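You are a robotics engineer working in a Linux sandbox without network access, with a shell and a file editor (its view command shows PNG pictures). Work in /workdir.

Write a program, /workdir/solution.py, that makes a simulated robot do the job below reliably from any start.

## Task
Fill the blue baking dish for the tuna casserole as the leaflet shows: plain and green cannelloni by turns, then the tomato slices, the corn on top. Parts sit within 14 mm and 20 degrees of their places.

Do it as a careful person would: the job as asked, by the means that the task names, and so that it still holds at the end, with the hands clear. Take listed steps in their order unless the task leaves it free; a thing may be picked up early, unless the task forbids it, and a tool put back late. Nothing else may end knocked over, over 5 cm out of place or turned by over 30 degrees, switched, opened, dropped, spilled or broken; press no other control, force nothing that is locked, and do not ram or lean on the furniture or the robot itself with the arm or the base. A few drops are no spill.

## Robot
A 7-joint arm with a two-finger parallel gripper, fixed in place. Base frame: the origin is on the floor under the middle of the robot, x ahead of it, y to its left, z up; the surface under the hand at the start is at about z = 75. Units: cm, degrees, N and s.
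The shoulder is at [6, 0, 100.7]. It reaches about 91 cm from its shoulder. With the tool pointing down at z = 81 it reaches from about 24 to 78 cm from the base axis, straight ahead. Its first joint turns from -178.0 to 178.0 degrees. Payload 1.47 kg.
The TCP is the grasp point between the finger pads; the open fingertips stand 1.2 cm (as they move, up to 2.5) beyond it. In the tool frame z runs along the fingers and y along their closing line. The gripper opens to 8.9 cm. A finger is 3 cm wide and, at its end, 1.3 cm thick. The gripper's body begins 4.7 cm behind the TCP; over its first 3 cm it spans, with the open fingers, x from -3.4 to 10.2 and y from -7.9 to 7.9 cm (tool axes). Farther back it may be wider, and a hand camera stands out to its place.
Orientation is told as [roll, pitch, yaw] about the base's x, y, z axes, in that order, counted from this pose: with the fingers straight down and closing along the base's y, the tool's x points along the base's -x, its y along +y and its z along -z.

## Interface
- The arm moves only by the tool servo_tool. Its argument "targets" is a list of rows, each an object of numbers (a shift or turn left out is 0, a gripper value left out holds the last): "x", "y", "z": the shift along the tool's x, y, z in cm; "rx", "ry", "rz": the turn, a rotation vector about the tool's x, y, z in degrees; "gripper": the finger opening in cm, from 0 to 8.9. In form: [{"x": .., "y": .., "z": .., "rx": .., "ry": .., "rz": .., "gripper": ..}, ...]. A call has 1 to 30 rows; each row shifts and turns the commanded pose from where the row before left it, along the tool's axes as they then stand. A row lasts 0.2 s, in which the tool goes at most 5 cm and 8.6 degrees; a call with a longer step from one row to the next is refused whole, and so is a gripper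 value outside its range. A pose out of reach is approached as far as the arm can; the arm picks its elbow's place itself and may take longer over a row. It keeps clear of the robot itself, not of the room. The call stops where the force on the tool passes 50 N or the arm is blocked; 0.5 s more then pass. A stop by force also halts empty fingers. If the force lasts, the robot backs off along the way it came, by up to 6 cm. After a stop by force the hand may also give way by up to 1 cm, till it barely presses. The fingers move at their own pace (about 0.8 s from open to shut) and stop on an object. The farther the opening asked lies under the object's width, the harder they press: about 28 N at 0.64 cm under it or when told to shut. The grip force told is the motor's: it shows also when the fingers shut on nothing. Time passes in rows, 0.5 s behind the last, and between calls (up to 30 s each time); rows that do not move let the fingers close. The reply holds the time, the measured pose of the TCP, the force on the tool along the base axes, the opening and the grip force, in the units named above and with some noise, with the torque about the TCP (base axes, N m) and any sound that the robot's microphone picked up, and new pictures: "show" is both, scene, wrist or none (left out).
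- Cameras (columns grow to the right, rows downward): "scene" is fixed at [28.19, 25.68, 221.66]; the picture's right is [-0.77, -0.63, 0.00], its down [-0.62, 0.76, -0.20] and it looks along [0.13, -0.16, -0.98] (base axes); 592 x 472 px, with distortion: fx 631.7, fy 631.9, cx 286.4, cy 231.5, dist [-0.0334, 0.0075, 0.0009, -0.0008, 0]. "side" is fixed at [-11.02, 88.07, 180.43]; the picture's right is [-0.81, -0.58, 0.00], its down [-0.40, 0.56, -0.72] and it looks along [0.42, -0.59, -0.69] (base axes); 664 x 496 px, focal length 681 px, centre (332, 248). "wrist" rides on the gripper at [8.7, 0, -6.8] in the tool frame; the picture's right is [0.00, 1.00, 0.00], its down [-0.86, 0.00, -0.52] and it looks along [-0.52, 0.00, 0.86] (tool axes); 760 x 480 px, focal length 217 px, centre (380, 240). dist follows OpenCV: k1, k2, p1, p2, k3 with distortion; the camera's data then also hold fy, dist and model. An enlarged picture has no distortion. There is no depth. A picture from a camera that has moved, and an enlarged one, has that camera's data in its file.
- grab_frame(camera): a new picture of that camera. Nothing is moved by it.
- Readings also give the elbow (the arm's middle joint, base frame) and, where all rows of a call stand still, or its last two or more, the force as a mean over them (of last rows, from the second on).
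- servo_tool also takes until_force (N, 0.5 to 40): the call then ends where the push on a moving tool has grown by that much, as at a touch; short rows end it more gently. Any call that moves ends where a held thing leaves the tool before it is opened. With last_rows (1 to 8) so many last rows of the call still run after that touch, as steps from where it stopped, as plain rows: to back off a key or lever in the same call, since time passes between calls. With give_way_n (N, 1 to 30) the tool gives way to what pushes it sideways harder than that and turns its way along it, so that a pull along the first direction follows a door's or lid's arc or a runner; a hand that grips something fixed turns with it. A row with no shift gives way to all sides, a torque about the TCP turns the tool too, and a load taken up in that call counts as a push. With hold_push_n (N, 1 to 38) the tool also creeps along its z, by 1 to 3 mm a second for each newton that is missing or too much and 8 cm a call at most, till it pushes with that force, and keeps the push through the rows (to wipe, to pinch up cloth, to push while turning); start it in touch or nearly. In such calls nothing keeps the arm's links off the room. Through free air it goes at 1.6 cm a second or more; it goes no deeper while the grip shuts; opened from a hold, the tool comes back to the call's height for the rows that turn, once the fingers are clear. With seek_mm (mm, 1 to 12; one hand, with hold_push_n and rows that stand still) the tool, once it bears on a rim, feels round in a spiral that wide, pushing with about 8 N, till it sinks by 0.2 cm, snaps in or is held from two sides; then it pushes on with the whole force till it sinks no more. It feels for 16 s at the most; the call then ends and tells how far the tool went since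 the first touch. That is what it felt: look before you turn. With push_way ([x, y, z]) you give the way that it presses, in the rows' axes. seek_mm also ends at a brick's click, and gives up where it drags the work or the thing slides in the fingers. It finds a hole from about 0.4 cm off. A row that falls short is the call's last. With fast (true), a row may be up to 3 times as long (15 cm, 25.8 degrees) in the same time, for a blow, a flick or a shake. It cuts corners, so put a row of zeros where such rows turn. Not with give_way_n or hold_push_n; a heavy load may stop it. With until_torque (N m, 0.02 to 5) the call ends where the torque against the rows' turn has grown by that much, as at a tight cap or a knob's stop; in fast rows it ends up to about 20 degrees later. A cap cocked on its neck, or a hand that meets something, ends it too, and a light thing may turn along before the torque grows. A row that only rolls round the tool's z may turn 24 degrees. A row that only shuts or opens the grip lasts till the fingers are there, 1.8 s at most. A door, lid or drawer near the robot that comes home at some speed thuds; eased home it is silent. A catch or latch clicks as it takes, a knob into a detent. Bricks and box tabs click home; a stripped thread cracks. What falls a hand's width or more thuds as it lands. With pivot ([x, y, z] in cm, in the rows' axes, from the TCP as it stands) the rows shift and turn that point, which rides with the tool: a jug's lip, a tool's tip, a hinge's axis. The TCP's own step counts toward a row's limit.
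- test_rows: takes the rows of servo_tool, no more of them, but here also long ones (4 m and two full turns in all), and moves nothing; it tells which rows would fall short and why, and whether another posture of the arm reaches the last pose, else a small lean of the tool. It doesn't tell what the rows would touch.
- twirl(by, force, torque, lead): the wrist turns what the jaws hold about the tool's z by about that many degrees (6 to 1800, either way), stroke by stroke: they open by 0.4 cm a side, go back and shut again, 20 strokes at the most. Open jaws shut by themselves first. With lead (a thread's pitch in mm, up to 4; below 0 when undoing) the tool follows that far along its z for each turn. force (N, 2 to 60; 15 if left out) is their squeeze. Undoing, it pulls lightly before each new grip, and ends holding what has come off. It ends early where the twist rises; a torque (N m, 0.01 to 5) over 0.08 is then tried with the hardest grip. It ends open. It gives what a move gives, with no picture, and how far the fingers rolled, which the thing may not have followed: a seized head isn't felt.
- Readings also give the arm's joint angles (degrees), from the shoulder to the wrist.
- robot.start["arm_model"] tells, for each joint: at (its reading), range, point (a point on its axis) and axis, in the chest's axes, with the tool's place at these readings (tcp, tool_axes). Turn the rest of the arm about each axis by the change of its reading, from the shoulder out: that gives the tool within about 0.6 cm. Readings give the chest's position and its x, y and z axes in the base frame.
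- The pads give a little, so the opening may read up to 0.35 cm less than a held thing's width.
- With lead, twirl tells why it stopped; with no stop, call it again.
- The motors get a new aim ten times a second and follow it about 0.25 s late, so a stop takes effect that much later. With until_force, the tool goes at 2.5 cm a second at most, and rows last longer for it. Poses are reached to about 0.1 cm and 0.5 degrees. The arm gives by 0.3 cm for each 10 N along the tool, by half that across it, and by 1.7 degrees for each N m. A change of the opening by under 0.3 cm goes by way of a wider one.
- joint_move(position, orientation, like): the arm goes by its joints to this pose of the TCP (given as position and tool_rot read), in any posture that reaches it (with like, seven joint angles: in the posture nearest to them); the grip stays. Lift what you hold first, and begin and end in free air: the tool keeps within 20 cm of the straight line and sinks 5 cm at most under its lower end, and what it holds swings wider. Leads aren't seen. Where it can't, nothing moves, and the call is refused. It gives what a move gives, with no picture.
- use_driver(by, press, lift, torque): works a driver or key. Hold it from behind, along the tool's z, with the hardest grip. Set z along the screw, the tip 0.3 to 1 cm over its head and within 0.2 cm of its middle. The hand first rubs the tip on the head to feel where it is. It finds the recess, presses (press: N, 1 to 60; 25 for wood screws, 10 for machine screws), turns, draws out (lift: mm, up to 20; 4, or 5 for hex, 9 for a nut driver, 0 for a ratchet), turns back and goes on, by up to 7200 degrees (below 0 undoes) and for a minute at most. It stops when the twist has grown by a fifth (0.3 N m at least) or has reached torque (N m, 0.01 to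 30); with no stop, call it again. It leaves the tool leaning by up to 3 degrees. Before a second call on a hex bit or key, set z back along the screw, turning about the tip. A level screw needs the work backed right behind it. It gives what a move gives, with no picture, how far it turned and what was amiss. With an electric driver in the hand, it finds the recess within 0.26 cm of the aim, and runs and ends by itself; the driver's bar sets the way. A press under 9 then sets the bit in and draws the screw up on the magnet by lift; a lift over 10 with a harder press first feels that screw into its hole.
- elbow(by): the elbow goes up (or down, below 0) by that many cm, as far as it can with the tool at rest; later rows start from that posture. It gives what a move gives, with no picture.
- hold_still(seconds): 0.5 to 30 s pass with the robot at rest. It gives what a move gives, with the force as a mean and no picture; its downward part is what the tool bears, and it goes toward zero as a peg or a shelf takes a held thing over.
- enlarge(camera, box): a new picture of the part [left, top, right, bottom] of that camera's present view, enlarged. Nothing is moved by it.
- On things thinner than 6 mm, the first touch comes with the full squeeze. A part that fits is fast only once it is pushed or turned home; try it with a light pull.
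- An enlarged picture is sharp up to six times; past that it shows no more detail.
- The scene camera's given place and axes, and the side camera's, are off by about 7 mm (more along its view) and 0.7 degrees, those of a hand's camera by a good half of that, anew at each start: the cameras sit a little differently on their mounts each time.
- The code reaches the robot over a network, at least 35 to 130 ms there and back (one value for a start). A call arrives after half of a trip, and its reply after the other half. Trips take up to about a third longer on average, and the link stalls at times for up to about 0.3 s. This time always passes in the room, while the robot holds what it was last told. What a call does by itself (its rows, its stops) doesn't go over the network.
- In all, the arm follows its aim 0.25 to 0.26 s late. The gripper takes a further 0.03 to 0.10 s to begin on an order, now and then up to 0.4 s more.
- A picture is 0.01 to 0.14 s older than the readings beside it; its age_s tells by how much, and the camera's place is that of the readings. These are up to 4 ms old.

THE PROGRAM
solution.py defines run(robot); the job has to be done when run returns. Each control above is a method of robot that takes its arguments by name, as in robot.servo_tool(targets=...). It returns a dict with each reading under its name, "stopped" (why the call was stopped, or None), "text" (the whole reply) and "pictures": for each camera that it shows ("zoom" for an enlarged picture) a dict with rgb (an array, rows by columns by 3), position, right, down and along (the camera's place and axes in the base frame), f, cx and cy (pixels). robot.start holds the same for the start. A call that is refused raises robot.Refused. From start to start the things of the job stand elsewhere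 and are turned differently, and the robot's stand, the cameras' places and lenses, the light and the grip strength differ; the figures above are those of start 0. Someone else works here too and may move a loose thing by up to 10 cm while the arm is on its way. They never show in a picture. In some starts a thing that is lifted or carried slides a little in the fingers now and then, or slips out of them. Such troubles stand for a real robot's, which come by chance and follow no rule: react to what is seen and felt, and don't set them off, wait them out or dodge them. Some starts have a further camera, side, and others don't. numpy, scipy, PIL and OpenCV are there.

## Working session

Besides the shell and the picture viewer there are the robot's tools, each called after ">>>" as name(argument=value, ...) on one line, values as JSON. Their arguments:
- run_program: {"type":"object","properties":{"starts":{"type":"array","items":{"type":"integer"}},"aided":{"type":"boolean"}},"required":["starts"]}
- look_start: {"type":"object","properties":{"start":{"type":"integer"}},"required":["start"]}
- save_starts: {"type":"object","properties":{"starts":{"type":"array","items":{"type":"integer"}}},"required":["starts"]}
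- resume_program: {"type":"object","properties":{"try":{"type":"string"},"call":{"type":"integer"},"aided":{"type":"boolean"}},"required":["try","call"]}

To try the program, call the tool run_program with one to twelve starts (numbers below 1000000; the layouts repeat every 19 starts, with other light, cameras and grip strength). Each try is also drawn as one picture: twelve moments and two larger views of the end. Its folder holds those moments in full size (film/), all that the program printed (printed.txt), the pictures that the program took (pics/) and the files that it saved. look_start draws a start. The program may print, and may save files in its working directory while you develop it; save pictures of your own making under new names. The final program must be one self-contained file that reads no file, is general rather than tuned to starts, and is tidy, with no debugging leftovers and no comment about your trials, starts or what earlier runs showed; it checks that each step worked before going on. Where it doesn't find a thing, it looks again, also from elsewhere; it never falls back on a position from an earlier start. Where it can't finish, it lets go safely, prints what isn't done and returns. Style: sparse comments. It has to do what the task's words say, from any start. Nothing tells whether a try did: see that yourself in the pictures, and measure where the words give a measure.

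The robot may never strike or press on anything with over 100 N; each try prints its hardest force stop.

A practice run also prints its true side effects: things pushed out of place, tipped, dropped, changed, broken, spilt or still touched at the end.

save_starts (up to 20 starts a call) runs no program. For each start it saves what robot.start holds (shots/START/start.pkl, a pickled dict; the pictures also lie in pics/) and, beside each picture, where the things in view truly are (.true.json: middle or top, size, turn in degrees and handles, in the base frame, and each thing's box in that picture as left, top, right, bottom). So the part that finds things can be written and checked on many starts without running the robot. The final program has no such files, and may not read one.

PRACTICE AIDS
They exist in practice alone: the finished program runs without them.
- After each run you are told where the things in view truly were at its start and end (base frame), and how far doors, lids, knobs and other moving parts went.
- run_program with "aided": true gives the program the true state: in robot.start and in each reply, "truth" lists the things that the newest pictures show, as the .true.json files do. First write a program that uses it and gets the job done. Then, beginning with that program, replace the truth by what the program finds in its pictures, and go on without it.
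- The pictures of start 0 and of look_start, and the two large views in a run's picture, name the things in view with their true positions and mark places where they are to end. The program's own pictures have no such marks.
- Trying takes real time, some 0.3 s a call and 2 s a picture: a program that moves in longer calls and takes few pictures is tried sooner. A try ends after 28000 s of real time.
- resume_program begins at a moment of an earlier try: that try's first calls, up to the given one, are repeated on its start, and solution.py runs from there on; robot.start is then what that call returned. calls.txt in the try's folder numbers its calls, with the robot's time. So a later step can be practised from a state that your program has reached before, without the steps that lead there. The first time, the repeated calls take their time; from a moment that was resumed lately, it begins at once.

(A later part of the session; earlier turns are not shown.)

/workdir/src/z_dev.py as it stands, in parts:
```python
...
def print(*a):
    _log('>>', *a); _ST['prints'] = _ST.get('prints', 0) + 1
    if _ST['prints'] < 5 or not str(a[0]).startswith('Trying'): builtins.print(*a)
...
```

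```bash
cd /workdir; cat src/b_motion.py src/b_study.py
```

```text
# ---------------------------------------------------------------- clearance and reach

def extrude(across, along):
    return (np.hypot(np.maximum(across, 0), np.maximum(along, 0))
            + np.minimum(np.maximum(across, along), 0))


def distance_to(thing, points):
    p = thing.local(points)
    if thing.kind == "dish":
        across = np.maximum(box_distance(p[..., :2], DISH_OUTER, 1.5), -box_distance(p[..., :2], DISH_INNER, 0.9))
        wall = extrude(across, p[..., 2] - DISH_RIM)
        return np.minimum(wall, box_distance(abs(p) - (13.0, 0, 5.2), (1.0, 3.3, 1.0)))
    if thing.kind == "leaflet":
        lean = np.radians(LEAFLET_LEAN)
        half = np.array([LEAFLET_WIDTH, LEAFLET_DEPTH, LEAFLET_HEIGHT * np.cos(lean)]) / 2
        block = box_distance(p - half * (0, 1, 1), half)
        return np.maximum(block, p[..., 2] * np.sin(lean) - p[..., 1] * np.cos(lean)) - 1.5
    half = SIZE[thing.kind] / 2
    if thing.kind in TUBES:
        return extrude(box_distance(p[..., 1:], (1.55, 1.2), 0.9), abs(p[..., 0]) - half[0])
    return extrude(np.hypot(p[..., 0], p[..., 1]) - half[0], abs(p[..., 2]) - half[2])


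def within(dish, points):
    return box_distance(dish.local(points)[..., :2], DISH_OUTER, 1.5) < -0.3


@functools.cache
def hand_balls(opening):
    """The hand's surface as balls in the tool frame: x, y, z and radius."""
    tip, pad = tip_reach(opening), opening / 2
    finger = [(x, out, back) for x in np.linspace(-1.5, 1.5, 5)
              for out in (0.0, 0.75) for back in (0.0, 1.3, 2.6, 3.9)]
    finger += [(x, 1.3 + 0.07 * back, back) for x in (-1, 0, 1) for back in (0.8, 1.7, 2.6, 3.5)]
    finger += [(x, out, back) for x in (-1.6, 0, 1.6)
               for out, back in ((1.6, 4.3), (2.0, 4.7), (2.4, 5.05), (3.2, 5.8), (4.0, 6.4), (4.7, 7.0))]
    balls = [(x, side * (pad + out), tip - back, 0.0) for side in (-1, 1) for x, out, back in finger]
    balls += [(x, y, -4.7, 0.0) for x in (-3.5, 0, 3.5) for y in np.linspace(-5.1, 5.1, 7)]
    balls += [(8.5, 0, -7.0, 2.3), (5.5, 0, -7.2, 2.5), (6.5, 0, -11.0, 3.0)]
    balls += [(0, 0, z, 5.5) for z in (-10.5, -14.5, -18.5, -22.5, -26.5)]
    return np.array(balls)


def wrist_of(tool):
    return tool.world((0, 0, -24.7))


def clearance(tools, opening, things, held=None):
    """Least distance between the things and the hand, forearm and load at these tool poses."""
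    balls = hand_balls(round(opening, 1))
    if held:
        load = held.world(np.vstack([corners(held.kind)[::6] * (share, 1, 1) for share in (1.0, 0.6, 0.2)]))
        balls = np.vstack([balls, np.c_[load, np.zeros(len(load))]])
    shares = np.array([[0.12], [0.24], [0.36]])
    points = np.array([np.vstack([tool.world(balls[:, :3]),
                                  wrist_of(tool) * (1 - shares) + (SHOULDER + UP * 12) * shares])
                       for tool in tools])
    radii = np.r_[balls[:, 3], 6.5, 6.5, 6.5]
    return min((float((distance_to(thing, points) - radii).min()) for thing in things), default=99.0)


def reach_margin(tool):
    """How much farther the arm could stretch or fold, or less than 0 where it can't get there."""
    span, z = wrist_of(tool) - SHOULDER, tool.axes[:, 2]
    along = span @ z
    across = np.linalg.norm(span - along * z)
    return min(64.6 - np.hypot(across - 7.6, along), np.hypot(*span[:2]) - 21.0,
               (145.0 - abs(posture(tool)[3])) / 5)


# ---------------------------------------------------------------- moving

def tool_axes(facing, lean=(0.0, 0.0)):
    """Fingers down with the camera's side towards `facing`, then slanted along `lean`."""
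    return turn([lean[1], -lean[0], 0]) @ turn(UP * facing) @ FINGERS_DOWN


def posture(tool):
    """Radius, azimuth, height, the wrist's twist from camera-outward, and the lean (x, y)."""
    lean = heading(bearing(tool.axes[:, 2]))[:2] * tool.tilt
    facing = bearing(turn([-lean[1], lean[0], 0]) @ tool.axes[:, 0])
    around = azimuth(tool.at)
    return np.r_[flat_distance(tool.at, SHOULDER), around, tool.at[2], wrap(facing - around), lean]


def stance(radius, around, z, twist=0.0, *lean):
    at = at_height(SHOULDER + radius * heading(around), z)
    return Pose(at, tool_axes(around + twist, lean or (0.0, 0.0)))


def steps(postures, stride=4.5):
    """Tool poses, a row apart, through these postures."""
    poses = []
    for a, b in itertools.pairwise(postures):
        d = b - a
        length = np.linalg.norm([d[0], max(a[0], b[0]) * np.radians(d[1]), d[2]])
        count = int(max(length / stride, np.linalg.norm([d[1] + d[3], d[4], d[5]]) / 7.0)) + 1
        poses += [stance(*(a + d * (i + 1) / count)) for i in range(count)]
    return poses


def angle_between(a, b):
    return np.degrees(np.arccos(np.clip((np.trace(a.axes.T @ b.axes) - 1) / 2, -1, 1)))


def cheapest(options, penalty):
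    """The (cost, option) with the least cost plus penalty; penalties are never negative."""
    best = (np.inf, None)
    for cost, option in sorted(options, key=lambda entry: entry[0]):
        if cost >= best[0]:
            break
        cost += penalty(option)
        if cost < best[0]:
            best = (cost, option)
    return best


def route(start, goal, opening, things, held):
    """The rows of the shortest low way that keeps clear of the things."""
    a, b = posture(start), posture(goal)
    wanted = min(1.5, *(clearance([end], opening, things, held) - 0.15 for end in (start, goal)))
    options = [(0.0, [a, b])]
    for inward, sideways, up in itertools.product((0, 5, 10, 16, 24), (0, -8, 8, -16, 16), (0, 3, 7, 25)):
        shift = np.array([-inward, sideways, up, 0, 0, 0])
        for early, late in ((0.3, 0.7), (0.0, 0.7), (0.3, 1.0), (0.0, 1.0)):
            cost = 1 + inward + abs(sideways) + 2 * up + late - early
            options.append((cost, [a, a + early * (b - a) + shift, a + late * (b - a) + shift, b]))

    def penalty(postures):
        poses = steps(postures, 3.0)
        stretch = min(0.0, reach_margin(start)) - min(reach_margin(pose) for pose in poses)
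        return 100 * max(0.0, wanted - clearance(poses, opening, things, held)) + 20 * max(0.0, stretch)

    return steps(cheapest(options, penalty)[1])


class Arm:
    def __init__(self, robot):
        self.robot = robot
        self.read(robot.start)

    def read(self, reply):
        self.reply, self.opening = reply, reply["opening"]
        rotation = Rotation.from_euler("xyz", reply["tool_rot"], degrees=True).as_matrix()
        self.tool = Pose(np.array(reply["position"], float), rotation @ REPORTED_ZERO)

    def unwind(self, goal):
        """Go to the goal in the posture that leaves the wrist free to turn both ways."""
        angles = Rotation.from_matrix(goal.axes @ REPORTED_ZERO).as_euler("xyz", degrees=True)
        self.read(self.robot.joint_move(position=goal.at.tolist(), orientation=angles.tolist(),
                                        like=[float(azimuth(goal.at)), -20, 0, 110, 0, 110, 0]))

    def follow(self, poses, opening=None, **options):
        """Returns whether the tool went all the way."""
        rows = []
        for a, b in itertools.pairwise([self.tool, *poses]):
            step = a.relative(b)
            values = np.r_[step.at, Rotation.from_matrix(step.axes).as_rotvec(degrees=True)]
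            rows.append(dict(zip(("x", "y", "z", "rx", "ry", "rz"), values.tolist())))
        if opening is not None:
            rows[0]["gripper"] = float(np.clip(opening, 0.0, 8.9))
        for first in range(0, len(rows), 30):
            self.read(self.robot.servo_tool(targets=rows[first:first + 30], **options))
            if self.reply["stopped"]:
                return False
        return True

    def go(self, goal, stride=4.5, opening=None, **options):
        return self.follow(steps([posture(self.tool), posture(goal)], stride), opening, **options)

    def feel(self, goal):
        """Move gently until something is touched. Returns how far short of the goal it ended."""
        way = goal.at - self.tool.at
        count = int(np.linalg.norm(way) / 0.3) + 1
        a, b = posture(self.tool), posture(goal)
        self.follow([stance(*(a + (b - a) * (i + 1) / count)) for i in range(count)], until_force=3.0)
        return float((goal.at - self.tool.at) @ way / (np.linalg.norm(way) + 1e-6))

    def grip(self, opening):
        self.follow([self.tool, self.tool], opening)


# ---------------------------------------------------------------- parts that may lie on each other

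class Evidence:
    """What views from above the dish say about one part, given the others of its layer."""

    def __init__(self, views, kind, dish, others):
        self.views, self.kind, self.gains = views, kind, []
        self.solids = [dish, *others]
        for view in views:
            own = view.maps[kind] * (1 - view.maps["dish"])
            if kind == "plain":
                own = np.maximum(own, ramp(view.rgb[..., 0], 235, 245) * (1 - view.maps["white"]))
            elif kind != "green":
                own = np.maximum(own, binary_fill_holes(own > 0.5) * (1 - view.maps["green"]))
            # Glare, or a tube of the other colour, may hide it and so says little against it.
            excused = np.max([view.maps[c] for c in ("white", *(TUBES if kind in TUBES else ()))], axis=0)
            taken = view.hidden([replace(dish, kind="rim"), *(other for other in others if other.kind == kind)])
            gain = own * (1 - taken) - (1 - own) * (1 - 0.8 * excused) * (1 - view.hand)
            self.gains.append(np.float32(gain / view.scale(dish.at + 3 * UP) ** 2 / SIZE[kind][:2].prod()))
        self.shell = corners(kind)[::2]
        self.core = np.vstack([self.shell[::4] * (1 - SIZE[kind][2] / SIZE[kind]) * share for share in (1, 0.6, 0.2)])

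    def support(self, part):
        """The colour that a part here would explain, in its own areas, less what speaks against it."""
        points, total = part.world(self.shell), 0.0
        for view, gain in zip(self.views, self.gains):
            hull = cv2.convexHull(np.float32(np.clip(view.project(points), 0, np.array(gain.shape[::-1]) - 1)))
            x, y, width, height = cv2.boundingRect(hull)
            mask = cv2.fillConvexPoly(np.zeros((height, width), np.uint8), np.int32((hull - (x, y)) * 16), 1, shift=4)
            total += cv2.mean(gain[y:y + height, x:x + width], mask)[0] * cv2.contourArea(hull)
        core = part.world(self.core)
        room = min(core[:, 2].min() - TABLE - 0.6, *(distance_to(solid, core).min() for solid in self.solids))
        return total / len(self.views) - 0.35 * max(0.0, SIZE[self.kind][2] / 2 - 0.15 - room)

    def best_near(self, part, reach):
        def cost(change):
            moved = part.moved(change * reach)
            return 0.0004 * moved.tilt + 0.004 * np.linalg.norm(moved.at - part.at) - self.support(moved)

        best = differential_evolution(cost, [(-1, 1)] * 6, x0=np.zeros(6), popsize=6, maxiter=50,
                                      tol=0, atol=0.001, polish=False, seed=0)
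        return part.moved(best.x * reach)

    def flat(self, part, level):
        return self.best_near(lying(at_height(part.at, level), part.yaw, self.kind), (1.5, 1.5, 0, 0, 0, 20))

    def refit(self, part, level):
        """The part flat at the layer's level, unless the views clearly show otherwise."""
        free = self.best_near(part, (1.5, 1.5, 2, 60, 30, 20) if self.kind in TUBES else (1.5, 1.5, 2, 60, 60, 0))
        flat = self.flat(free, level)
        # A shaded flank looks much like a tilt, so a tilt alone needs more proof than a wrong height.
        proof = 0.045 if abs(free.at[2] - level) > 0.45 else 0.065
        return flat if self.support(flat) > self.support(free) - proof else face_up(free)

    def search(self, level):
        """One more part, from guesses all over the colour that is unexplained; or None."""
        random, guesses = np.random.default_rng(0), []
        for view, gain in zip(self.views, self.gains):
            pixels = np.argwhere(cv2.erode(gain, np.ones((7, 7), np.uint8)) > 0)[:, ::-1]
            for pixel in random.permutation(pixels)[::4][:400]:
                at = view.camera.world((*(pixel - view.centre) / view.focal, 1.0))
                guess = slid_to(lying(at, random.uniform(0, 360), self.kind), level + 3 * abs(random.normal()), view)
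                guesses.append(guess.moved(random.normal(size=6) * (0.7, 0.7, 0, 0, 50 * random.random(), 0)))
        best = max((self.best_near(guess, (2.5, 2.5, 2.5, 45, 45, 35))
                    for guess in sorted(guesses, key=self.support)[-3:]), key=self.support, default=None)
        return best if best and self.support(best) > 0.12 else None


def study(views, dish, believed, kinds, level):
    """The parts of these kinds that best explain the views, beginning with those believed in place."""
    def given(parts, kind, but=None):
        return Evidence(views, kind, dish, [part for part in parts if part is not but])

    def completed(parts):
        for kind in sorted(kinds):
            while len(parts) < 7 and (part := given(parts, kind).search(level)):
                parts = [*parts, part]
        return parts

    def refitted(parts):
        for old in sorted(parts, key=lambda part: -part.at[2]):
            parts = [part for part in parts if part is not old]
            evidence = given(parts, old.kind)
            part = evidence.refit(old, level)
            if evidence.support(part) > 0.06:
                parts.append(part)
        return parts

    def worth(parts):
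        return sum(given(parts[:i], part.kind).support(part) - 0.1 - 0.045 * (part.at[2] != level)
                   for i, part in enumerate(parts))

    placed = [given(believed, part.kind, part).flat(part, level) for part in believed]
    first = refitted(completed(placed))
    if all(given(first, part.kind, part).support(part) > 0.58 for part in first):
        return first
    # What is found first may claim another part's colour, so other orders are tried as well.
    starts = [refitted(placed), [part for part in first if part.at[2] == level]]
    return max([refitted(first)] + [refitted(refitted(completed(start))) for start in starts], key=worth)
```

```bash
cd /workdir; cat src/c_plans.py
```

```text
# ---------------------------------------------------------------- planning

@dataclass
class Move:
    """Where the hand goes for a part: to grasp it or, with a shift, to push or drag it."""
    tool: Pose
    opening: float
    shift: np.ndarray | None = None
    from_above: bool = False


def gripped_width(kind):
    return 3.1 if kind in TUBES else float(SIZE[kind][0]) + 0.05


def level_axes(part):
    """The part's axes without the roll and slight tilt that pictures can't tell."""
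    if part.tilt < 4:
        return turn(UP * part.yaw)
    if part.kind not in TUBES:
        return part.axes
    x = part.axes[:, 0]
    y = heading(part.yaw + 90)
    return np.column_stack([x, y, np.cross(x, y)])


def board_tops(views, points):
    """Height of the table, or of a cutting board on it, under each point."""
    tops = np.full(len(points), TABLE)
    for view, (colour, thickness) in itertools.product(views, BOARDS.items()):
        pixels = view.project(at_height(points, TABLE + thickness))
        board = sample(view.maps[colour], pixels) * (1 - sample(view.hand, pixels, 1.0))
        tops[board > 0.5] = TABLE + thickness
    return tops


def surroundings(point, things):
    """The dish and leaflet, and the parts near the point."""
    return ([thing for thing in things if thing.kind not in SIZE],
            [thing for thing in things if thing.kind in SIZE and distance_to(thing, point) < 16])


def fingertips(opening):
    return np.array([(x, side * (opening / 2 + out), tip_reach(opening))
                     for x in (-1.5, 0, 1.5) for side in (-1, 1) for out in (0.0, 0.75)])


def way_in(tool):
    return [tool.moved(UP * -back) for back in (0, 0.6, 1.2, 2.5, 4.5, 7, 10)]


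def strain(tool, opening, present, failed):
    """Cost of a pose for the arm: its stretch, the wrist's twist, and failures at like poses."""
    balls = hand_balls(opening)
    margin = min(reach_margin(tool), reach_margin(tool.moved(UP * -10)))
    if margin < 0 or tool.tilt > 55 or (tool.world(balls[:, :3])[:, 2] - balls[:, 3]).min() < TABLE - 0.4:
        return np.inf
    alike = [tool.axes[:, 1] @ old.axes[:, 1] for old in failed if flat_distance(tool.at, old.at) < 2.5]
    twist = posture(tool)[3]
    return (0.5 * max(0.0, 1.2 - margin) + (twist / 120) ** 4 + 0.003 * abs(twist - posture(present)[3])
            + sum(2.0 + 0.5 * cosine for cosine in alike if abs(cosine) > 0.9))


@functools.cache
def grasp_options(kind):
    """Ways to hold a part, as (cost, (tool pose in the part's frame, opening on the way in))."""
    width, options = gripped_width(kind), []
    if kind in TUBES:
        choices = itertools.product((0, 180), (0, -10, 10, -20, 20, -30, 30), (0, -7, 7, -14, 14, -19, 19, -24, 24),
                                    (0, -1.5, 1.5, -3, 3, -4.2, 4.2, -5.2, 5.2))
    else:
        choices = itertools.product(range(0, 360, 15), (0, -10, 10, -20, 20, -30, 30, 38, 45, 50), [0], [0])
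    for spin, pitch, roll, shift in choices:
        sine, cosine = np.sin(np.radians(pitch)), np.cos(np.radians(pitch))
        if kind in TUBES:
            aside, depth = 0.0, 0.5 - 0.6 * abs(sine)
        else:
            # A slanted pad takes a slice near its low corner, which stays above the table.
            aside = np.clip(-3 * sine, -1.0, 1.0)
            depth = (SIZE[kind][2] / 2 - 0.2 - (1.5 - abs(aside)) * abs(sine)) / cosine
        hand = turn(UP * spin) @ FINGERS_DOWN @ turn([0, pitch, 0]) @ turn([roll, 0, 0])
        tool = Pose((shift, 0, 0) - hand @ (aside, 0, tip_reach(width) - depth), hand)
        cost = 0.03 * abs(pitch) + 0.05 * abs(roll) + 0.3 * abs(shift) + max(0.0, abs(shift) - 3)
        options += [(cost + extra, (tool, round(width + slack, 1))) for slack, extra in ((1.8, 0.0), (1.1, 0.6))]
    return options


def plan_grasp(part, things, views, present, failed):
    """The (cost, move) of the safest grasp."""
    walls, parts = surroundings(part.at, things)
    dish = next(wall for wall in walls if wall.kind == "dish")
    frame, width = Pose(part.at, level_axes(part)), gripped_width(part.kind)
    floor = min(part.at[2] - SIZE[part.kind][2] / 2, TABLE + 1.0)

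    def penalty(option):
        tool, opening = frame.carrying(option[0]), option[1]
        tips = tool.world(np.vstack([fingertips(opening), fingertips(width)]))
        astride = (within(dish, tips) != within(dish, part.at)) & (tips[:, 2] < TABLE + DISH_RIM)
        if astride.any() or clearance([tool], opening, parts) < -0.3:
            return np.inf
        off_walls = min(clearance(way_in(tool), opening, walls), clearance([tool], width, walls))
        room = min(off_walls, clearance(way_in(tool), opening, parts))
        if off_walls < 0 or room < -0.3:
            return np.inf
        tops = board_tops(views, tips)
        tops[(tops > TABLE) & (tops < floor + 0.4) & (part.tilt < 4)] = floor
        sunk = max(0.0, float((tops - tips[:, 2]).max()))
        return (6 * max(0.0, 0.8 - room) ** 2 + 0.1 * max(0.0, 3.0 - room) + 4 * sunk
                + strain(tool, opening, present, failed))

    cost, option = cheapest(grasp_options(part.kind), penalty)
    return cost, option and Move(frame.carrying(option[0]), option[1])


def plan_push(part, shift, things, present, failed):
    """The (cost, move) by which the shut fingers push the part from behind, or drag it from above."""
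    walls, parts = surroundings(part.at, things)
    ahead, left = heading(bearing(shift)), heading(bearing(shift) + 90)
    top, options = top_of(part), []
    slants = [(roll, pitch) for roll in (0, 12, 22, -12) for pitch in (0, -15, 15)] + [(0, -35), (0, 35)]
    for facing, (roll, pitch) in itertools.product((90, -90), slants):
        axes = tool_axes(bearing(shift) + facing, (pitch * left - roll * ahead)[:2])
        tip, cost = tip_reach(0.0) * axes[:, 2], 0.02 * abs(roll) + 0.05 * abs(pitch)
        # Depths count from the part's top to the middle of the leading edge.
        edge = (fingertips(0.0) @ axes[2]).min() + 1.5 * abs(axes[2, 0])
        for aside, depth in itertools.product((0, -0.7, 0.7, -1.4, 1.4), (0.7, 0.5, 0.3)):
            options.append((cost + abs(aside) + 8 * (0.7 - depth) ** 2,
                            (Pose(at_height(part.at + aside * left, top - depth - edge), axes), -ahead)))
        options.append((cost + 5, (Pose(part.at - tip, axes), UP)))

    def touching(tool, back):
        distance = 9.0
        for _ in range(6):
            distance -= clearance([Pose(tool.at + distance * back, tool.axes)], 0.0, [part])
        return Pose(tool.at + distance * back, tool.axes)

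    def penalty(option):
        if clearance(option[:1], 0.0, [part]) > -0.05:
            return np.inf
        tool = touching(*option)
        stroke = [Pose(tool.at + share * shift, tool.axes) for share in (0.3, 0.6, 1.0)]
        off_walls, off_parts = clearance(way_in(tool) + stroke, 0.0, walls), clearance(way_in(tool), 0.0, parts)
        if off_walls < 0.05 or off_parts < -0.15:
            return np.inf
        return 2 * max(0.0, 0.5 - off_walls) + max(0.0, 0.3 - off_parts) + strain(tool, 0.0, present, failed)

    cost, option = cheapest(options, penalty)
    return cost, option and Move(touching(*option), 0.0, shift, option[1] is UP)


def plan_freeing(part, things, present, failed):
    """A push that takes a hemmed-in part to where it can be grasped, or None."""
    walls, parts = surroundings(part.at, things)
    dish = next(wall for wall in walls if wall.kind == "dish")
    points = part.world(corners(part.kind)[::3] * 0.85)
    beside = [other for other in parts if other.at[2] > points[:, 2].min() - 0.3]
    towards_edge = -heading(azimuth(dish.at))

    def rams(shift, other):
        swept = np.vstack([points + share * shift for share in (0.3, 0.6, 1.0)])
        return distance_to(other, swept).min() < min(0.0, distance_to(other, points).min()) - 0.2

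    def penalty(shift):
        cost = plan_push(part, shift, things, present, failed)[0]
        if cost < np.inf:
            cost += np.clip(plan_grasp(replace(part, at=part.at + shift), things, [], present, [])[0] - 5, 0, 12)
        return cost

    options = []
    for length, angle in itertools.product((2.0, 4.5, 8.0), range(0, 360, 45)):
        shift = length * heading(angle + (part.yaw if part.kind in TUBES else dish.yaw))
        if within(dish, part.at + shift) == within(dish, part.at) and not any(rams(shift, wall) for wall in walls):
            options.append((0.3 * np.linalg.norm(shift) + 0.5 * max(0.0, shift @ towards_edge)
                            + 4 * sum(rams(shift, other) for other in beside), shift))
    shift = cheapest(options, penalty)[1]
    return None if shift is None else plan_push(part, shift, things, present, failed)[1]


def as_gripped(tool, part):
    """The part in the tool frame once the pads have centred and squared it."""
    held = tool.relative(Pose(part.at, level_axes(part), part.kind))
    up = held.axes[:, 2]
    x = np.cross((0, 1, 0), up)
    x /= np.linalg.norm(x)
    return Pose(held.at * (1, 0, 1), np.column_stack([x, np.cross(up, x), up]), part.kind)


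def plan_lift(tool, held, things):
    """Where to take the part first: a little up, and out from under anything that overhangs it."""
    walls, parts = surroundings(tool.at, things)
    width = gripped_width(held.kind)
    wanted = min(0.8, clearance([tool], width, walls, held) - 0.1)

    def penalty(shift):
        out = [Pose(tool.at + shift * share, tool.axes) for share in (0.3, 0.6, 1.0)]
        away = [out[-1].moved(UP * -back) for back in np.arange(0.8, 8, 0.8)]
        return (50 * max(0.0, wanted - clearance(out, width, walls, held))
                + 50 * max(0.0, min(wanted, 0.0) - clearance(away, width, walls, held))
                + (shift[:2].any() and 2 * max(0.0, 1.5 - clearance(away, width, walls + parts, held))))

    shifts = [(0.0, UP * 1.0)] + [(length, UP * 1.0 + length * heading(angle))
                                  for length in (1.5, 3.0, 4.5, 6.5) for angle in range(0, 360, 30)]
    return Pose(tool.at + cheapest(shifts, penalty)[1], tool.axes)


def plan_release(aim, held, things, present, way=UP):
    """The (cost, (tool pose, fall)) that lets the held part go low and close to its aim.

    The hand comes and goes along `way`.
    """
    tube = held.kind in TUBES
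    if tube:
        spins, swings = (0, 180), itertools.product((0, -4, 4, -7, 7, -10, 10), (0, -7, 7))
        shifts, falls = [(0, 0)], np.arange(0, 2.5, 0.2)
    else:
        spins, swings = range(0, 360, 15), [(0, 0), (-5, 0), (5, 0), (0, -8), (0, 8)]
        shifts, falls = itertools.product((-0.5, -0.25, 0, 0.25, 0.5), repeat=2), (0, 0.3, 0.6)
    opening, twist = gripped_width(held.kind) + RELEASE_GAP, posture(present)[3]
    walls, parts = surroundings(aim.at, things)
    beside = [] if tube else [part for part in parts if part.at[2] > aim.at[2] - 0.7]
    arrived = flat_distance(present.at, aim.at) < 4

    places = []
    for x, y in shifts:
        place = aim.world((x, y, 0))
        gap = min((distance_to(part, at_height(place, part.at[2])) for part in beside), default=9.0)
        crowding = max(0.0, SIZE[held.kind][0] / 2 + 0.2 - gap) if beside else 0.0
        places.append((2 * np.hypot(x, y) + 4 * (x * x + y * y) + 12 * crowding, place))

    options = []
    for (roll, pitch), spin in itertools.product(swings, spins):
        hand = aim.axes @ turn(UP * spin) @ held.axes.T @ turn([roll, pitch, 0])
        offset = hand @ held.at
        tool = Pose(aim.at - offset, hand)
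        if reach_margin(tool) < 1.0:
            continue
        own = posture(tool)[3]
        cost = (0.01 * (roll ** 2 + pitch ** 2) + 0.02 * tool.tilt + (own / 120) ** 4
                + 0.002 * abs(own - twist) + 1.5 * (arrived and abs(own - twist) > 20))
        options += [(cost + extra + fall * (0.5 if tube else 3), (place - offset, hand, fall))
                    for extra, place in places for fall in falls]

    def penalty(option):
        at, hand, fall = option
        tools = [Pose(at + UP * fall + way * rise, hand) for rise in (0, 0.4, 0.8, 2, 3.5, 6)]
        room = clearance(tools, opening - RELEASE_GAP, walls)
        return (20 * max(0.0, 0.15 - room) + 4 * max(0.0, (0.4 if tube else 1.0) - room) ** 2
                + 8 * max(0.0, (0.15 if tube else 0.05) - clearance(tools[:1], opening, parts))
                + max(0.0, 0.5 - clearance(tools[:1], opening, beside)))

    cost, option = cheapest(options, penalty)
    if option is None:
        return cost, None
    at, hand, fall = option
    return cost, (Pose(at + UP * fall, hand), fall)
```

```bash
cd /workdir; cat src/d_job.py
```

```text
# ---------------------------------------------------------------- the job

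class Setback(Exception):
    """A step didn't work and has to be tried afresh."""


def layers():
    """The leaflet's places in the dish's frame, whose x points right as seen from the front."""
    grid = [(x, y) for y in (2.8, -2.8) for x in (-7.0, 7.0, 0.0)]
    return {"cannelloni": [lying((3.5 * i - 8.75, 0, 1.8), 90, TUBES[i % 2]) for i in range(6)],
            "tomato slices": [lying((x, y, 3.5), 0, "tomato") for x, y in grid],
            "corn": [lying((x, y, 4.9), 0, "corn") for x, y in grid]}


def sits_at(part, place, distance, angle):
    twist = abs(wrap(part.yaw - place.yaw, 180)) if part.kind in TUBES else 0.0
    return (part.kind == place.kind and np.linalg.norm(part.at - place.at) < distance
            and abs(part.at[2] - place.at[2]) < 0.92 and np.hypot(twist, part.tilt) < angle)


def settled(part, level, view):
    """One picture tells height poorly, so a part that seems near this level is taken to be at it."""
    return slid_to(part, level, view) if abs(part.at[2] - level) < 0.25 * SIZE[part.kind][2] + 0.25 else None


class Cook:
    def __init__(self, robot):
        self.arm = Arm(robot)
        self.mount, self.wood = np.zeros(6), None
        self.dish = self.leaflet = None
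        self.parts = []
        self.wanted = list(SIZE)
        self.places = []
        self.held = self.taken_from = None
        self.unsure = False
        self.cleared = []
        self.failed_grasps = []
        self.corrections = Counter()

    # Moving and looking

    def things(self, but=None):
        return [thing for thing in (self.dish, self.leaflet, *self.parts) if thing and thing is not but]

    def in_dish(self, part):
        on_rim = part.at[2] > TABLE + DISH_RIM and distance_to(self.dish, part.at) < 2.5
        return bool(on_rim or within(self.dish, part.at))

    def check(self, arrived=True):
        if self.held and self.arm.opening < gripped_width(self.held.kind) - 1.25:
            lost, self.held = self.arm.tool.carrying(self.held), None
            self.arm.grip(gripped_width(lost.kind))
            z = TABLE + 1.5 + (self.places[0].at[2] if self.in_dish(lost) else 0.0)
            self.parts.append(lying(at_height(lost.at, z), lost.yaw, lost.kind))
            raise Setback(f"the {lost.kind} part slipped out")
        if not arrived:
            raise Setback(self.arm.reply["stopped"])

    def travel(self, goal, opening=None, **options):
        widest = max(self.arm.opening, opening or 0.0)
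        self.check(self.arm.follow(route(self.arm.tool, goal, widest, self.things(), self.held), opening))
        self.check(self.arm.go(goal, **options))
        if np.linalg.norm(self.arm.tool.at - goal.at) > 1.0 or angle_between(self.arm.tool, goal) > 4:
            raise Setback("the arm fell short")

    def look(self, goal, opening=None):
        self.travel(goal, opening, show="wrist")
        view = View(self.arm.reply["pictures"]["wrist"], self.arm.tool, self.arm.opening, self.mount, self.wood)
        self.wood = view.wood
        return view

    def enlarged(self, view):
        """The dish in the view that was just taken, in more detail."""
        pixels = view.project(self.dish.world(corners("dish")))
        box = np.clip([pixels.min(axis=0) - 15, pixels.max(axis=0) + 15], 0, np.array(view.hand.shape[::-1]) - 1)
        picture = self.arm.robot.enlarge(camera="wrist", box=box.astype(int).ravel().tolist())["pictures"]["zoom"]
        return View(picture, view.tool, view.opening, self.mount, self.wood)

    def look_out(self, around, radius=47.0, lean=25.0):
        return self.look(stance(radius, around, SURVEY_HEIGHT, 0.0, *heading(around)[:2] * lean))

    def rise(self, height):
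        """Draw back along the fingers till the TCP is at this height."""
        tool = self.arm.tool
        if tool.at[2] < height:
            back = min(10.0, (height - tool.at[2]) / abs(tool.axes[2, 2]))
            self.check(self.arm.go(tool.moved(UP * -back), stride=2.5))

    # Finding things

    def get_ready(self):
        tool = self.arm.tool
        self.arm.follow([Pose(tool.at + UP * rise, tool.axes)
                         for rise in np.arange(1.0, SURVEY_HEIGHT + 4 - tool.at[2], 2.0)] or [tool])
        self.arm.unwind(stance(45.0, 20.0, SURVEY_HEIGHT + 3, 0.0, *heading(20.0)[:2] * 25))
        self.dish = self.search_dish(20.0)
        views = [self.look_out(azimuth(self.dish.at) + side) for side in (35, 0, -35)]
        self.leaflet = find_leaflet(views, self.dish)[0]
        self.calibrate_camera()
        for view in views:
            view.remount(self.mount)
        self.leaflet = find_leaflet(views, self.dish)[0]
        if self.dish.axes[:, 0] @ self.leaflet.axes[:, 0] < 0:
            self.dish = lying(self.dish.at, self.dish.yaw + 180, "dish")
        for view in views:
            self.take_stock(view, self.dish.at, 65.0, forget=False)

    def search_dish(self, around):
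        for side, radius in ((0, 47), (40, 47), (-40, 47), (0, 36), (70, 42), (-70, 42)):
            dish = find_dish(self.look_out(around + side, radius), SHOULDER, 85.0, self.load())
            if dish:
                return dish
        raise Setback("the dish can't be found")

    def calibrate_camera(self):
        for _ in range(4):
            around, views = azimuth(self.dish.at), []
            for twist, z in ((-75, 92.0), (0, 97.0), (75, 92.0)):
                at = at_height(self.dish.at - 3 * heading(around + twist), z)
                views.append(self.look(Pose(at, tool_axes(around + twist))))
            dish = find_dish(views[1], self.dish.at, 28.0)
            if dish:
                mount, dish, share = calibrate(dish, views, self.mount)
                if share > 0.82:
                    self.mount, self.dish = mount, dish
                    return
            self.dish = self.search_dish(around)
        raise Setback("the camera can't be set up on the dish")

    def load(self):
        return [self.arm.tool.carrying(self.held)] if self.held else []

    def track_dish(self, view):
        """Find the dish anew; its contents go with it. Returns how far it has moved."""
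        old = self.dish
        dish = find_dish(view, old.at, 28.0, [self.leaflet, *self.load()], [old])
        found_nearby = dish is not None
        dish = dish or self.search_dish(azimuth(old.at))
        dish = lying(dish.at, old.yaw + wrap(dish.yaw - old.yaw, 180), "dish")
        self.parts = [dish.carrying(old.relative(part)) if self.in_dish(part) else part for part in self.parts]
        self.dish = dish
        return flat_distance(dish.at, old.at) + abs(wrap(dish.yaw - old.yaw)) / 6 if found_nearby else np.inf

    def take_stock(self, view, middle, radius, forget=True):
        """Bring the list of parts outside the dish up to date; returns those seen."""
        covers = [self.dish, self.leaflet]
        found = [part for kind in self.wanted for part in find_parts(view, kind, middle, radius, TABLE + 0.5, covers)
                 if not self.in_dish(part) and flat_distance(part.at, SHOULDER) < 92]
        hidden = view.hidden(covers)

        def outdated(old):
            return (any(coincide(part, old, 2.5) for part in found)
                    or forget and old.kind in self.wanted and flat_distance(old.at, middle) < radius - 5
                    and view.in_sight(old, hidden) > 0.85)

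        self.parts = [part for part in self.parts if self.in_dish(part) or not outdated(part)] + found
        return found

    def kinds(self):
        return {place.kind for place in self.places}

    def layer(self):
        return [part for part in self.parts if part.kind in self.kinds() and self.in_dish(part)]

    def level(self):
        return TABLE + self.places[0].at[2]

    def match(self, parts, tolerances):
        """Returns the places that none of these parts sits at, and the parts that sit at none."""
        unfilled, strays = [], list(parts)
        for place in self.places:
            tolerance = tolerances[min(self.corrections[place], len(tolerances) - 1)]
            right = [part for part in strays if sits_at(part, self.dish.carrying(place), *tolerance)]
            if right:
                strays.remove(right[0])
            else:
                unfilled.append(place)
        return unfilled, strays

    def look_into_dish(self, along=0.0):
        """Returns the view and whether the dish had moved."""
        for attempt in range(4):
            options = []
            for facing in (self.dish.yaw + 90, self.dish.yaw - 90):
                at = at_height(self.dish.world((along, 0, 0)) - 4.5 * heading(facing), 90.5 if along else 89.5)
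                tool = Pose(at, tool_axes(facing))
                twist = posture(tool)[3]
                options.append((2 * abs(twist) + abs(twist - posture(self.arm.tool)[3]), tool))
            view = self.look(min(options, key=lambda option: option[0])[1])
            moved = self.track_dish(view)
            if moved < 2.5:
                return view, attempt > 0 or moved > 0.5
        raise Setback("the dish doesn't stay in sight")

    def glance(self, view):
        """The present layer's parts, if one view shows each that is expected at a place; else None."""
        seen = [settled(part, self.level(), view) for kind in sorted(self.kinds())
                for part in find_parts(view, kind, self.dish.at, 17.0, self.level() - SIZE[kind][2] / 2,
                                       [replace(self.dish, kind="rim")]) if self.in_dish(part)]
        if all(seen) and len(seen) == len(self.layer()) and not self.match(seen, TOLERANCES)[1]:
            return seen
        return None

    def examine(self, view):
        """The present layer's parts, however they lie, from this view and two more."""
        views = [self.enlarged(view)]
        for along in (8.0, -8.0):
            view, moved = self.look_into_dish(along)
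            if moved:
                raise Setback("the dish has moved")
            views.append(self.enlarged(view))
        strays = self.match(self.layer(), [ALLOWED])[1]
        believed = [part for part in self.layer() if part not in strays]
        return study(views, self.dish, believed, self.kinds(), self.level())

    def inspect(self):
        """See what lies in the present layer; closely where there is doubt, and at its end."""
        view, _ = self.look_into_dish()
        seen = None if self.unsure or len(self.layer()) >= len(self.places) else self.glance(view)
        if seen is None:
            seen = self.examine(view)
        self.parts = [part for part in self.parts if part not in self.layer()] + seen
        self.unsure = False

    def choose(self, kind):
        """The loose part of this kind that is easiest to take; looks round if none is known."""
        around = azimuth(self.dish.at)
        lookouts = [(0, 47, 25), (-35, 47, 25), (35, 47, 25), (-25, 33, 0), (25, 33, 0),
                    (-25, 62, 20), (25, 62, 20), (-60, 45, 10), (60, 45, 10), None]
        for lookout in lookouts:
            loose = [part for part in self.parts if part.kind == kind and not self.in_dish(part)]
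            if loose:
                return cheapest([(0.05 * flat_distance(part.at, self.dish.at), part) for part in loose],
                                lambda part: min(50.0, self.best_grasp(part)[0]))[1]
            if lookout:
                self.take_stock(self.look_out(around + lookout[0], *lookout[1:]), self.dish.at, 65.0)
        raise Setback(f"no {kind} part is found within reach")

    # Picking and placing

    def sight(self, part, view):
        """The loose part, or its nearest like, as this close view shows it."""
        seen = [other for other in self.take_stock(view, part.at, 17.0) if other.kind == part.kind]
        nearest = min(seen, key=lambda other: flat_distance(other.at, part.at), default=None)
        if nearest and flat_distance(nearest.at, part.at) < 2.5:
            return nearest
        self.parts = self.parts_but(part)
        fitted, share = fit_part(part, [view], [self.dish, self.leaflet])
        if share > 0.6:
            self.parts.append(fitted)
            return fitted
        if nearest:
            return nearest
        raise Setback(f"the {part.kind} part isn't where it was")

    def parts_but(self, part):
        return [other for other in self.parts if other is not part]

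    def best_grasp(self, part, views=()):
        return plan_grasp(part, self.things(part), views, self.arm.tool, self.failed_grasps)

    def plan_move(self, part, place, views):
        """Grasp the part if there is room; else push it home, or to where there is room."""
        cost, move = self.best_grasp(part, views)
        scene, target = (self.things(part), self.arm.tool, self.failed_grasps), self.dish.carrying(place)
        push = None
        if cost > 4 and sits_at(part, target, 3.0, 16.0):
            push = plan_push(part, at_height(target.at - part.at, 0.0), *scene)[1]
        if cost > 10 and not push:
            push = plan_freeing(part, *scene)
        if not (push or move):
            self.parts = self.parts_but(part)
            raise Setback(f"there's no room to grasp the {part.kind} part")
        return push or move

    def approach(self, part, place):
        """Close in on a loose part till two views agree on it. Returns it and the move."""
        views = []
        for _ in range(6):
            move = self.plan_move(part, place, views)
            if len(views) == 2 or self.in_dish(part):
                return part, move
            self.failed_grasps.append(move.tool)
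            view = self.look(move.tool.moved(UP * (-4.5 if views else -10.0)), move.opening)
            seen = self.sight(part, view)
            self.failed_grasps.pop()
            views = [*views, view] if flat_distance(seen.at, part.at) < 1.2 else [view]
            part = seen
            if len(views) == 2:
                both, share = fit_part(part, views, [self.dish, self.leaflet])
                if share > 0.5:
                    part.at, part.axes = both.at, both.axes
        raise Setback(f"the {part.kind} part doesn't keep still")

    def push(self, part, move):
        self.failed_grasps.append(move.tool)
        self.travel(move.tool.moved(UP * -5.0), move.opening)
        reach = 1.0 if move.from_above else 0.0
        if self.arm.feel(move.tool.moved(UP * reach)) > reach + 1.3:
            raise Setback(f"the fingers are held up at the {part.kind} part")
        force = {"hold_push_n": 3.0} if move.from_above else {"until_force": 10.0}
        self.arm.go(Pose(self.arm.tool.at + move.shift, move.tool.axes), stride=0.25, **force)
        part.at = part.at + move.shift
        self.lift_off()

    def pick(self, part, move):
        tool, opening, width = move.tool, move.opening, gripped_width(part.kind)
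        self.failed_grasps.append(tool)
        self.travel(tool.moved(UP * (-6.0 if self.in_dish(part) else -3.5)), opening)
        # The fingertips swing forward as they close. For thin parts the table is felt for first.
        swing = tip_reach(width) - tip_reach(opening)
        beyond = 0.0 if part.kind in TUBES else swing + 0.65
        short = self.arm.feel(tool.moved(UP * beyond))
        if short > (0.6 if part.kind in TUBES else 1.0):
            raise Setback(f"a finger is held up beside the {part.kind} part")
        if beyond or self.arm.reply["stopped"]:
            on_table = part.tilt < 4 and not self.in_dish(part)
            back = max(swing + 0.15, 0.0 if on_table else beyond - short - 0.15)
            self.arm.go(self.arm.tool.moved(UP * -back))
        self.arm.grip(width - 1.5)
        if not width - 1.1 < self.arm.opening < width + 0.3:
            self.arm.grip(opening)
            raise Setback(f"the fingers missed the {part.kind} part")
        self.parts = self.parts_but(part)
        self.held, self.taken_from = as_gripped(self.arm.tool, part), self.arm.tool
        self.check(self.arm.go(plan_lift(self.arm.tool, self.held, self.things()), stride=1.0))
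        if self.arm.reply["ft_force"][2] < -6.0:
            self.arm.go(self.taken_from, stride=1.0)
            self.let_go()
            raise Setback(f"the {part.kind} part is caught")
        self.rise(CARRY_HEIGHT + 2.0)
        self.failed_grasps.pop()
        if part.tilt < 4 and tool.tilt < 4 and not self.in_dish(part):
            self.cleared.append(lying(part.at, part.yaw, part.kind))

    def held_askew(self):
        """Whether the part had to be taken so awkwardly that it is better gripped anew."""
        up = self.held.axes[:, 2]
        return (abs(up[1]) > np.sin(np.radians(8)) or abs(up[0]) > np.sin(np.radians(22))
                or abs(self.held.local(np.zeros(3))[0]) > 3.6 or self.held_on_edge())

    def held_on_edge(self):
        return self.held.kind in TUBES and self.arm.opening < 2.85

    def park(self):
        """Set the part down where another has lain. Returns whether there was such a place."""
        options = []
        for spot in self.cleared:
            roomy = spot.kind in TUBES or self.held.kind not in TUBES
            if roomy and all(distance_to(thing, spot.at) > 3.0 for thing in self.things()):
                lift = (SIZE[self.held.kind][2] - SIZE[spot.kind][2]) / 2
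                # A tube held on edge is set down rolled over, to fall flat.
                change = (0, 0, lift + 0.5, 30, 0, 0) if self.held_on_edge() else (0, 0, lift)
                aim = replace(spot.moved(np.array(change)), kind=self.held.kind)
                cost, release = plan_release(aim, self.held, self.things(), self.arm.tool)
                if release and reach_margin(Pose(aim.at, tool_axes(azimuth(aim.at)))) > 4:
                    options.append((cost + 0.03 * flat_distance(aim.at, self.arm.tool.at), aim, release[0]))
        if not options:
            return False
        _, aim, tool = min(options, key=lambda option: option[0])
        self.travel(Pose(tool.at + UP * 6, tool.axes))
        short = self.arm.feel(Pose(tool.at - UP * 0.6, tool.axes))
        self.check()
        if short > 1.8:
            self.cleared = [spot for spot in self.cleared if flat_distance(spot.at, aim.at) > 1]
            self.lift_off()
            return self.park()
        self.let_go()
        self.rise(CARRY_HEIGHT + 2.0)
        return True

    def aim_for(self, place, attempt):
        """Where to let go: a little off the walls, tubes clear of each other, corn on its slice."""
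        x, y, z = place.at
        others = [self.dish.relative(part) for part in self.parts if self.in_dish(part)]
        if place.kind in TUBES:
            # The tubes lie closer than drawn, which leaves room for a finger beside the last.
            tubes = [part.at[0] for part in others if part.kind in TUBES and part.at[2] < z + 1.0]
            least = max((other + 3.2 for other in tubes if x - 5 < other < x - 1.5), default=-np.inf)
            most = min((other - 3.2 for other in tubes if x + 1.5 < other < x + 5), default=np.inf)
            wanted = np.clip(0.949 * x, least, most) if least < most else (least + most) / 2
            x = np.clip(wanted, max(x - 0.9, -8.35), min(x + 0.9, 8.35))
        else:
            below = [part.at for part in others if part.kind == "tomato" and flat_distance(part.at, place.at) < 1.5]
            x, y = (place.at[:2] + below[0][:2]) / 2 if below else (0.975 * x, 1.03 * y)
        return self.dish.carrying(replace(place, at=np.array([x * (1 - 0.025 * attempt), y, z])))

    def hover(self, place, attempt):
        """Carry the part over its place and see how it hangs. Returns the release and the way out."""
        looked = False
        for _ in range(6):
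            aim = self.aim_for(place, attempt)
            way = UP - 0.012 * place.at[0] * self.dish.axes[:, 0]
            release = plan_release(aim, self.held, self.things(), self.arm.tool, way)[1]
            if release is None:
                raise Setback("the place is out of reach")
            tool, fall = release
            above = Pose(tool.at + way * (CARRY_HEIGHT - aim.at[2] - fall), tool.axes)
            if looked and flat_distance(above.at, self.arm.tool.at) < 2.0 and angle_between(above, self.arm.tool) < 25:
                self.travel(above)
                return tool, fall, way
            view = self.look(above)
            held, share = fit_held(self.load()[0], view)
            if share > 0.4:
                was_askew, self.held = self.held_askew(), view.tool.relative(held)
                if self.held_askew() and not was_askew:
                    raise Setback(f"the {held.kind} part has shifted in the fingers")
            looked = self.track_dish(view) < 2.5
        raise Setback("the hand can't be lined up with the place")

    def put(self, place):
        for attempt in range(3):
            tool, fall, way = self.hover(place, attempt)
            beyond = 0.0 if fall else 0.5
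            short = self.arm.feel(Pose(tool.at - way * beyond, tool.axes)) - beyond
            self.check()
            if short < (0.7 if attempt < 2 else 1.6):
                self.let_go(fall)
                self.lift_off(way)
                return
            self.lift_off(way)
        raise Setback("something is in the way in the dish")

    def let_go(self, fall=0.0):
        part, self.held = self.load()[0], None
        self.parts.append(replace(part, at=part.at - UP * fall))
        self.arm.grip(self.arm.opening + RELEASE_GAP)

    def lift_off(self, way=UP):
        tool = self.arm.tool
        self.check(self.arm.go(Pose(tool.at + way * (CARRY_HEIGHT + 2.5 - tool.at[2]), tool.axes), stride=2.0))

    def put_back(self):
        if not self.park():
            self.travel(self.taken_from.moved(UP * -8.0))
            self.arm.feel(self.taken_from.moved(UP * 0.3))
            self.check()
            self.let_go()
            self.rise(CARRY_HEIGHT + 2.0)

    # The layers

    def improve(self, unfilled, strays):
        """Move one part: a stray in the dish if there is one, else the next in the leaflet's order."""
        homes = {stray: min(homes, key=lambda place: flat_distance(self.dish.world(place.at), stray.at))
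                 for stray in strays if (homes := [place for place in unfilled if place.kind == stray.kind])}
        if homes:
            part = max(homes, key=lambda stray: stray.at[2] - 0.7 * self.corrections[homes[stray]])
            place = homes[part]
            self.corrections[place] += 1
            self.unsure = True
        else:
            place = unfilled[0]
            part = self.choose(place.kind)
        part, move = self.approach(part, place)
        if move.shift is not None:
            self.push(part, move)
            return
        # A part that lay on others is set aside till these have been looked at.
        piled = self.in_dish(part) and part.at[2] > self.level() + 0.6
        self.pick(part, move)
        if not ((piled or self.held_askew()) and self.park()):
            self.put(place)

    def fill(self, places):
        """Lay one layer. Returns whether the next can go on it."""
        self.places, self.failed_grasps = places, []
        for _ in range(6 * len(places)):
            try:
                self.rise(CARRY_HEIGHT)
                if self.held:
                    self.put_back()
                self.inspect()
                unfilled, strays = self.match(self.layer(), TOLERANCES)
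                if not unfilled:
                    self.wanted = [kind for kind in self.wanted if kind not in self.kinds()]
                    return True
                self.improve(unfilled, strays)
            except Setback as setback:
                self.unsure = True
                print(f"Trying again: {setback}.")
        return False

    def withdraw(self):
        if self.held:
            self.put_back()
        self.rise(CARRY_HEIGHT + 2.0)
        self.travel(stance(36.0, azimuth(self.arm.tool.at), 103.0))


def run(robot):
    cook, left = Cook(robot), layers()
    try:
        cook.get_ready()
        for name, places in layers().items():
            firm = cook.fill(places)
            left[name] = cook.match(cook.layer(), [ALLOWED])[0]
            if not firm:
                break
    except Exception as trouble:
        print(f"Giving up: {trouble!r}.")
    try:
        cook.withdraw()
    except (Setback, robot.Refused) as trouble:
        print(f"The hand couldn't withdraw fully: {trouble}.")
    missing = [f"{name} ({len(places)} places)" for name, places in left.items() if places]
    print("Not done: " + ", ".join(missing) + "." if missing else "The dish is filled.")
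```

```bash
cd /workdir/dev; cat sub.py lg.sh ev.sh ev2.sh; ls; ls ../runs | tail -30
```

```text
def sub(p,*pairs):
    p='/workdir/src/'+p; s=open(p).read()
    for a,b in pairs:
        assert s.count(a)==1,(p,a,s.count(a))
        s=s.replace(a,b)
    open(p,'w').write(s)
def between(p,a,b,new):
    p='/workdir/src/'+p; s=open(p).read(); i=s.index(a); j=s.index(b,i) if b else len(s)
    open(p,'w').write(s[:i]+new+s[j:])
#!/bin/bash
# lg.sh run [from to] : compact log
f=$(ls -d /workdir/runs/*$1 | tail -1)/log.txt
awk -v a=${2:-0} -v b=${3:-99999} '{n=substr($2,2)+0} n>=a && n<=b' $f | sed -E 's/ +/ /g; s/\[ /[/g; s/ \]/]/g; s/; the commanded pose[a-z ,]*//; s/ J \[.*//; s/stopped in row/row/; s/Trying again: //' | cut -c1-${W:-170}
#!/bin/bash
# ev.sh run [from to]: events only
W=400 ./lg.sh "$@" | grep -v -E "feel short|  ?grip |held change|over:|STUDY|SOUND|STOP.*leaves|STOP.*left" | sed -E 's/^ ?[0-9]+ //; s/ held \[.*//; s/ err \[[^]]*\]//; s/ yaw -?[0-9]+//; s/ [ptgc]-?0\.[0-6],-?0\.[0-6],-?0\.[0-3]\/[0-9](\([0-9.]+\))?/ ./g; s/ post / /; s/ +/ /g' | cut -c1-150
#!/bin/bash
# only the unusual events, with what follows
./ev.sh "$@" | awk '{l[NR]=$0} END{for(i=1;i<=NR;i++){ if (l[i]~/PROVOKED|>>|PUSH|DRAG|PARK|STOP|moved|END/ || (l[i]~/SEE/ && l[i]~/[ptgc]-?[0-9]/ && l[i]!=last)) {k[i]=1; if (l[i]~/SEE/ && l[i+1]~/PICK.* \[-?[0-9]\.|PICK.* \[-?1[0-9]\.[0-9]* -?[0-9]\./) k[i+1]=1}} for(i=1;i<=NR;i++) if(k[i]) print l[i]}' | grep -v "slipped out" | sed -E 's/ \[[-0-9. ]*\] [0-9.]+$//'
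base.py
cal.pkl
clip.py
col.pkl
col.py
e.py
ev.sh
ev1.py
ev2.py
ev2.sh
ev3.pkl
ev3.py
ev4.pkl
ev4.py
ev5.py
exp1.py
exp2.py
exp3.py
exp_head.py
geo.py
grip.py
lay.py
leaf.pkl
leaf.py
leaf2.py
lg.sh
light.py
lk.py
pl.py
prof.py
rect.py
sh3.py
sh4.py
sh5.py
shapefit.py
sheet.py
show.py
sol.py
st.py
stu.py
study_core.py
sub.py
t1.py
t2.py
t3.py
t4.py
tile.py
truemount.pkl
tubes.py
v.py
012_start61
012_start63
012_start64
013_start77
013_start80
013_start82
013_start83
013_start88
013_start90
013_start92
013_start93
013_start94
014_start100
014_start96
014_start97
014_start98
020_start1018
020_start1030
020_start1037
020_start1047
020_start1086
020_start1095
020_start1097
020_start98
021_start97
022_start1030
022_start1047
022_start1086
022_start1097
023_start1047
```

```bash
cd /workdir/dev; ls ../runs/022_start1047 | head -20; grep -n "fell short" ../runs/022_start1047/log.txt; ./lg.sh 022_start1047 | grep -B3 -A3 "fell short" | head -50; head -5 ../runs/022_start1047/calls.txt
```

```text
calls.txt
film
film.png
log.txt
looks.pkl
pics
printed.txt
solution.py
studies.pkl
220: 1165 #546 >> Trying again: the arm fell short.
223: 1211 #560 >> Trying again: the arm fell short.
226: 1262 #574 >> Trying again: the arm fell short.
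229: 1311 #587 >> Trying again: the arm fell short.
232: 1359 #601 >> Trying again: the arm fell short.
235: 1408 #615 >> Trying again: the arm fell short.
238: 1458 #629 >> Trying again: the arm fell short.
241: 1504 #642 >> Trying again: the arm fell short.
 1121 #531 feel short 1.00 off [0.05 -0.01] F [-0.7, -0.5, 0.9] touch
 1132 #542 STUDY 11 5->5 unsure 21s
 1132 #542 SEE c-0.1,-0.2,0.0/0(0.2) c0.1,0.1,0.0/0(0.2) c0.1,-0.1,0.0/0(0.1) c-0.0,-0.1,0.0/0 c-0.0,0.0,0.0/0
 1165 #546 >> the arm fell short.
 1174 #556 STUDY 12 5->5 unsure 23s
 1174 #556 SEE c-0.1,-0.2,0.0/0(0.2) c0.0,0.2,0.0/0(0.2) c0.0,-0.0,0.0/0(0.1) c-0.1,-0.0,0.0/0 c-0.1,0.0,0.0/0
 1211 #560 >> the arm fell short.
 1222 #570 STUDY 13 5->5 unsure 24s
 1222 #570 SEE c-0.1,-0.2,0.0/0(0.2) c0.0,0.1,0.0/0(0.2) c0.0,-0.1,0.0/0(0.1) c-0.0,-0.1,0.0/0 c-0.0,-0.0,0.0/0
 1262 #574 >> the arm fell short.
 1271 #583 STUDY 14 5->5 unsure 24s
 1271 #583 SEE c-0.1,-0.2,0.0/0(0.2) c0.1,0.1,0.0/0(0.2) c0.1,-0.1,0.0/0(0.1) c-0.0,-0.1,0.0/0 c-0.0,-0.0,0.0/0
 1311 #587 >> the arm fell short.
 1322 #597 STUDY 15 5->5 unsure 23s
 1322 #597 SEE c-0.1,-0.2,0.0/0(0.2) c0.1,0.1,0.0/0(0.2) c0.1,-0.1,0.0/0(0.1) c-0.0,-0.1,0.0/0 c-0.0,0.0,0.0/0
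 1359 #601 >> the arm fell short.
 1369 #611 STUDY 16 5->5 unsure 22s
 1369 #611 SEE c-0.1,-0.2,0.0/0(0.2) c0.1,0.1,0.0/0(0.2) c0.1,-0.1,0.0/0(0.1) c-0.0,-0.1,0.0/0 c-0.0,0.0,0.0/0
 1408 #615 >> the arm fell short.
 1420 #625 STUDY 17 5->5 unsure 23s
 1420 #625 SEE c-0.0,-0.2,0.0/0(0.2) c0.1,0.1,0.0/0(0.2) c0.1,-0.1,0.0/0(0.1) c0.0,-0.1,0.0/0 c-0.0,0.0,0.0/0
 1458 #629 >> the arm fell short.
 1469 #638 STUDY 18 5->5 unsure 21s
 1469 #638 SEE c-0.1,-0.2,0.0/0(0.2) c0.0,0.1,0.0/0(0.2) c0.0,-0.1,0.0/0(0.1) c-0.0,-0.1,0.0/0 c-0.0,0.0,0.0/0
 1504 #642 >> the arm fell short.
 1516 #652 STUDY 19 5->5 unsure 21s
 1516 #652 SEE c-0.1,-0.2,0.0/0(0.2) c0.1,0.1,0.0/0(0.2) c0.1,-0.1,0.0/0(0.1) c-0.0,-0.1,0.0/0 c-0.0,0.0,0.0/0
 1585 #656 PUSH [-1.41 1.41] corn [39.32 23.21 0.95] err [0.09 -0.06 0.] yaw 0 tilt 3/0 post [84. -3. 25. -24.] 0.0
1 1.0 s servo_tool
2 4.8 s joint_move
3 5.6 s servo_tool
4 6.4 s servo_tool
5 8.0 s servo_tool
```

```bash
cd /workdir; sed -n 541,548p runs/022_start1047/calls.txt; cat > solution.py <<'EOF'
def run(robot):
    print(robot.start["text"][:900])
    for _ in range(2):
        r = robot.servo_tool(targets=[{}, {}])
        print(r["position"], r["tool_rot"], r["joint angles"], r["elbow"], r["ft_force"])
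EOF
```

```text
541 1132.0 s enlarge
542 1159.9 s servo_tool
543 1161.5 s servo_tool
544 1164.2 s servo_tool
545 1164.9 s servo_tool
546 1165.7 s servo_tool
547 1168.6 s servo_tool
548 1169.3 s servo_tool
```

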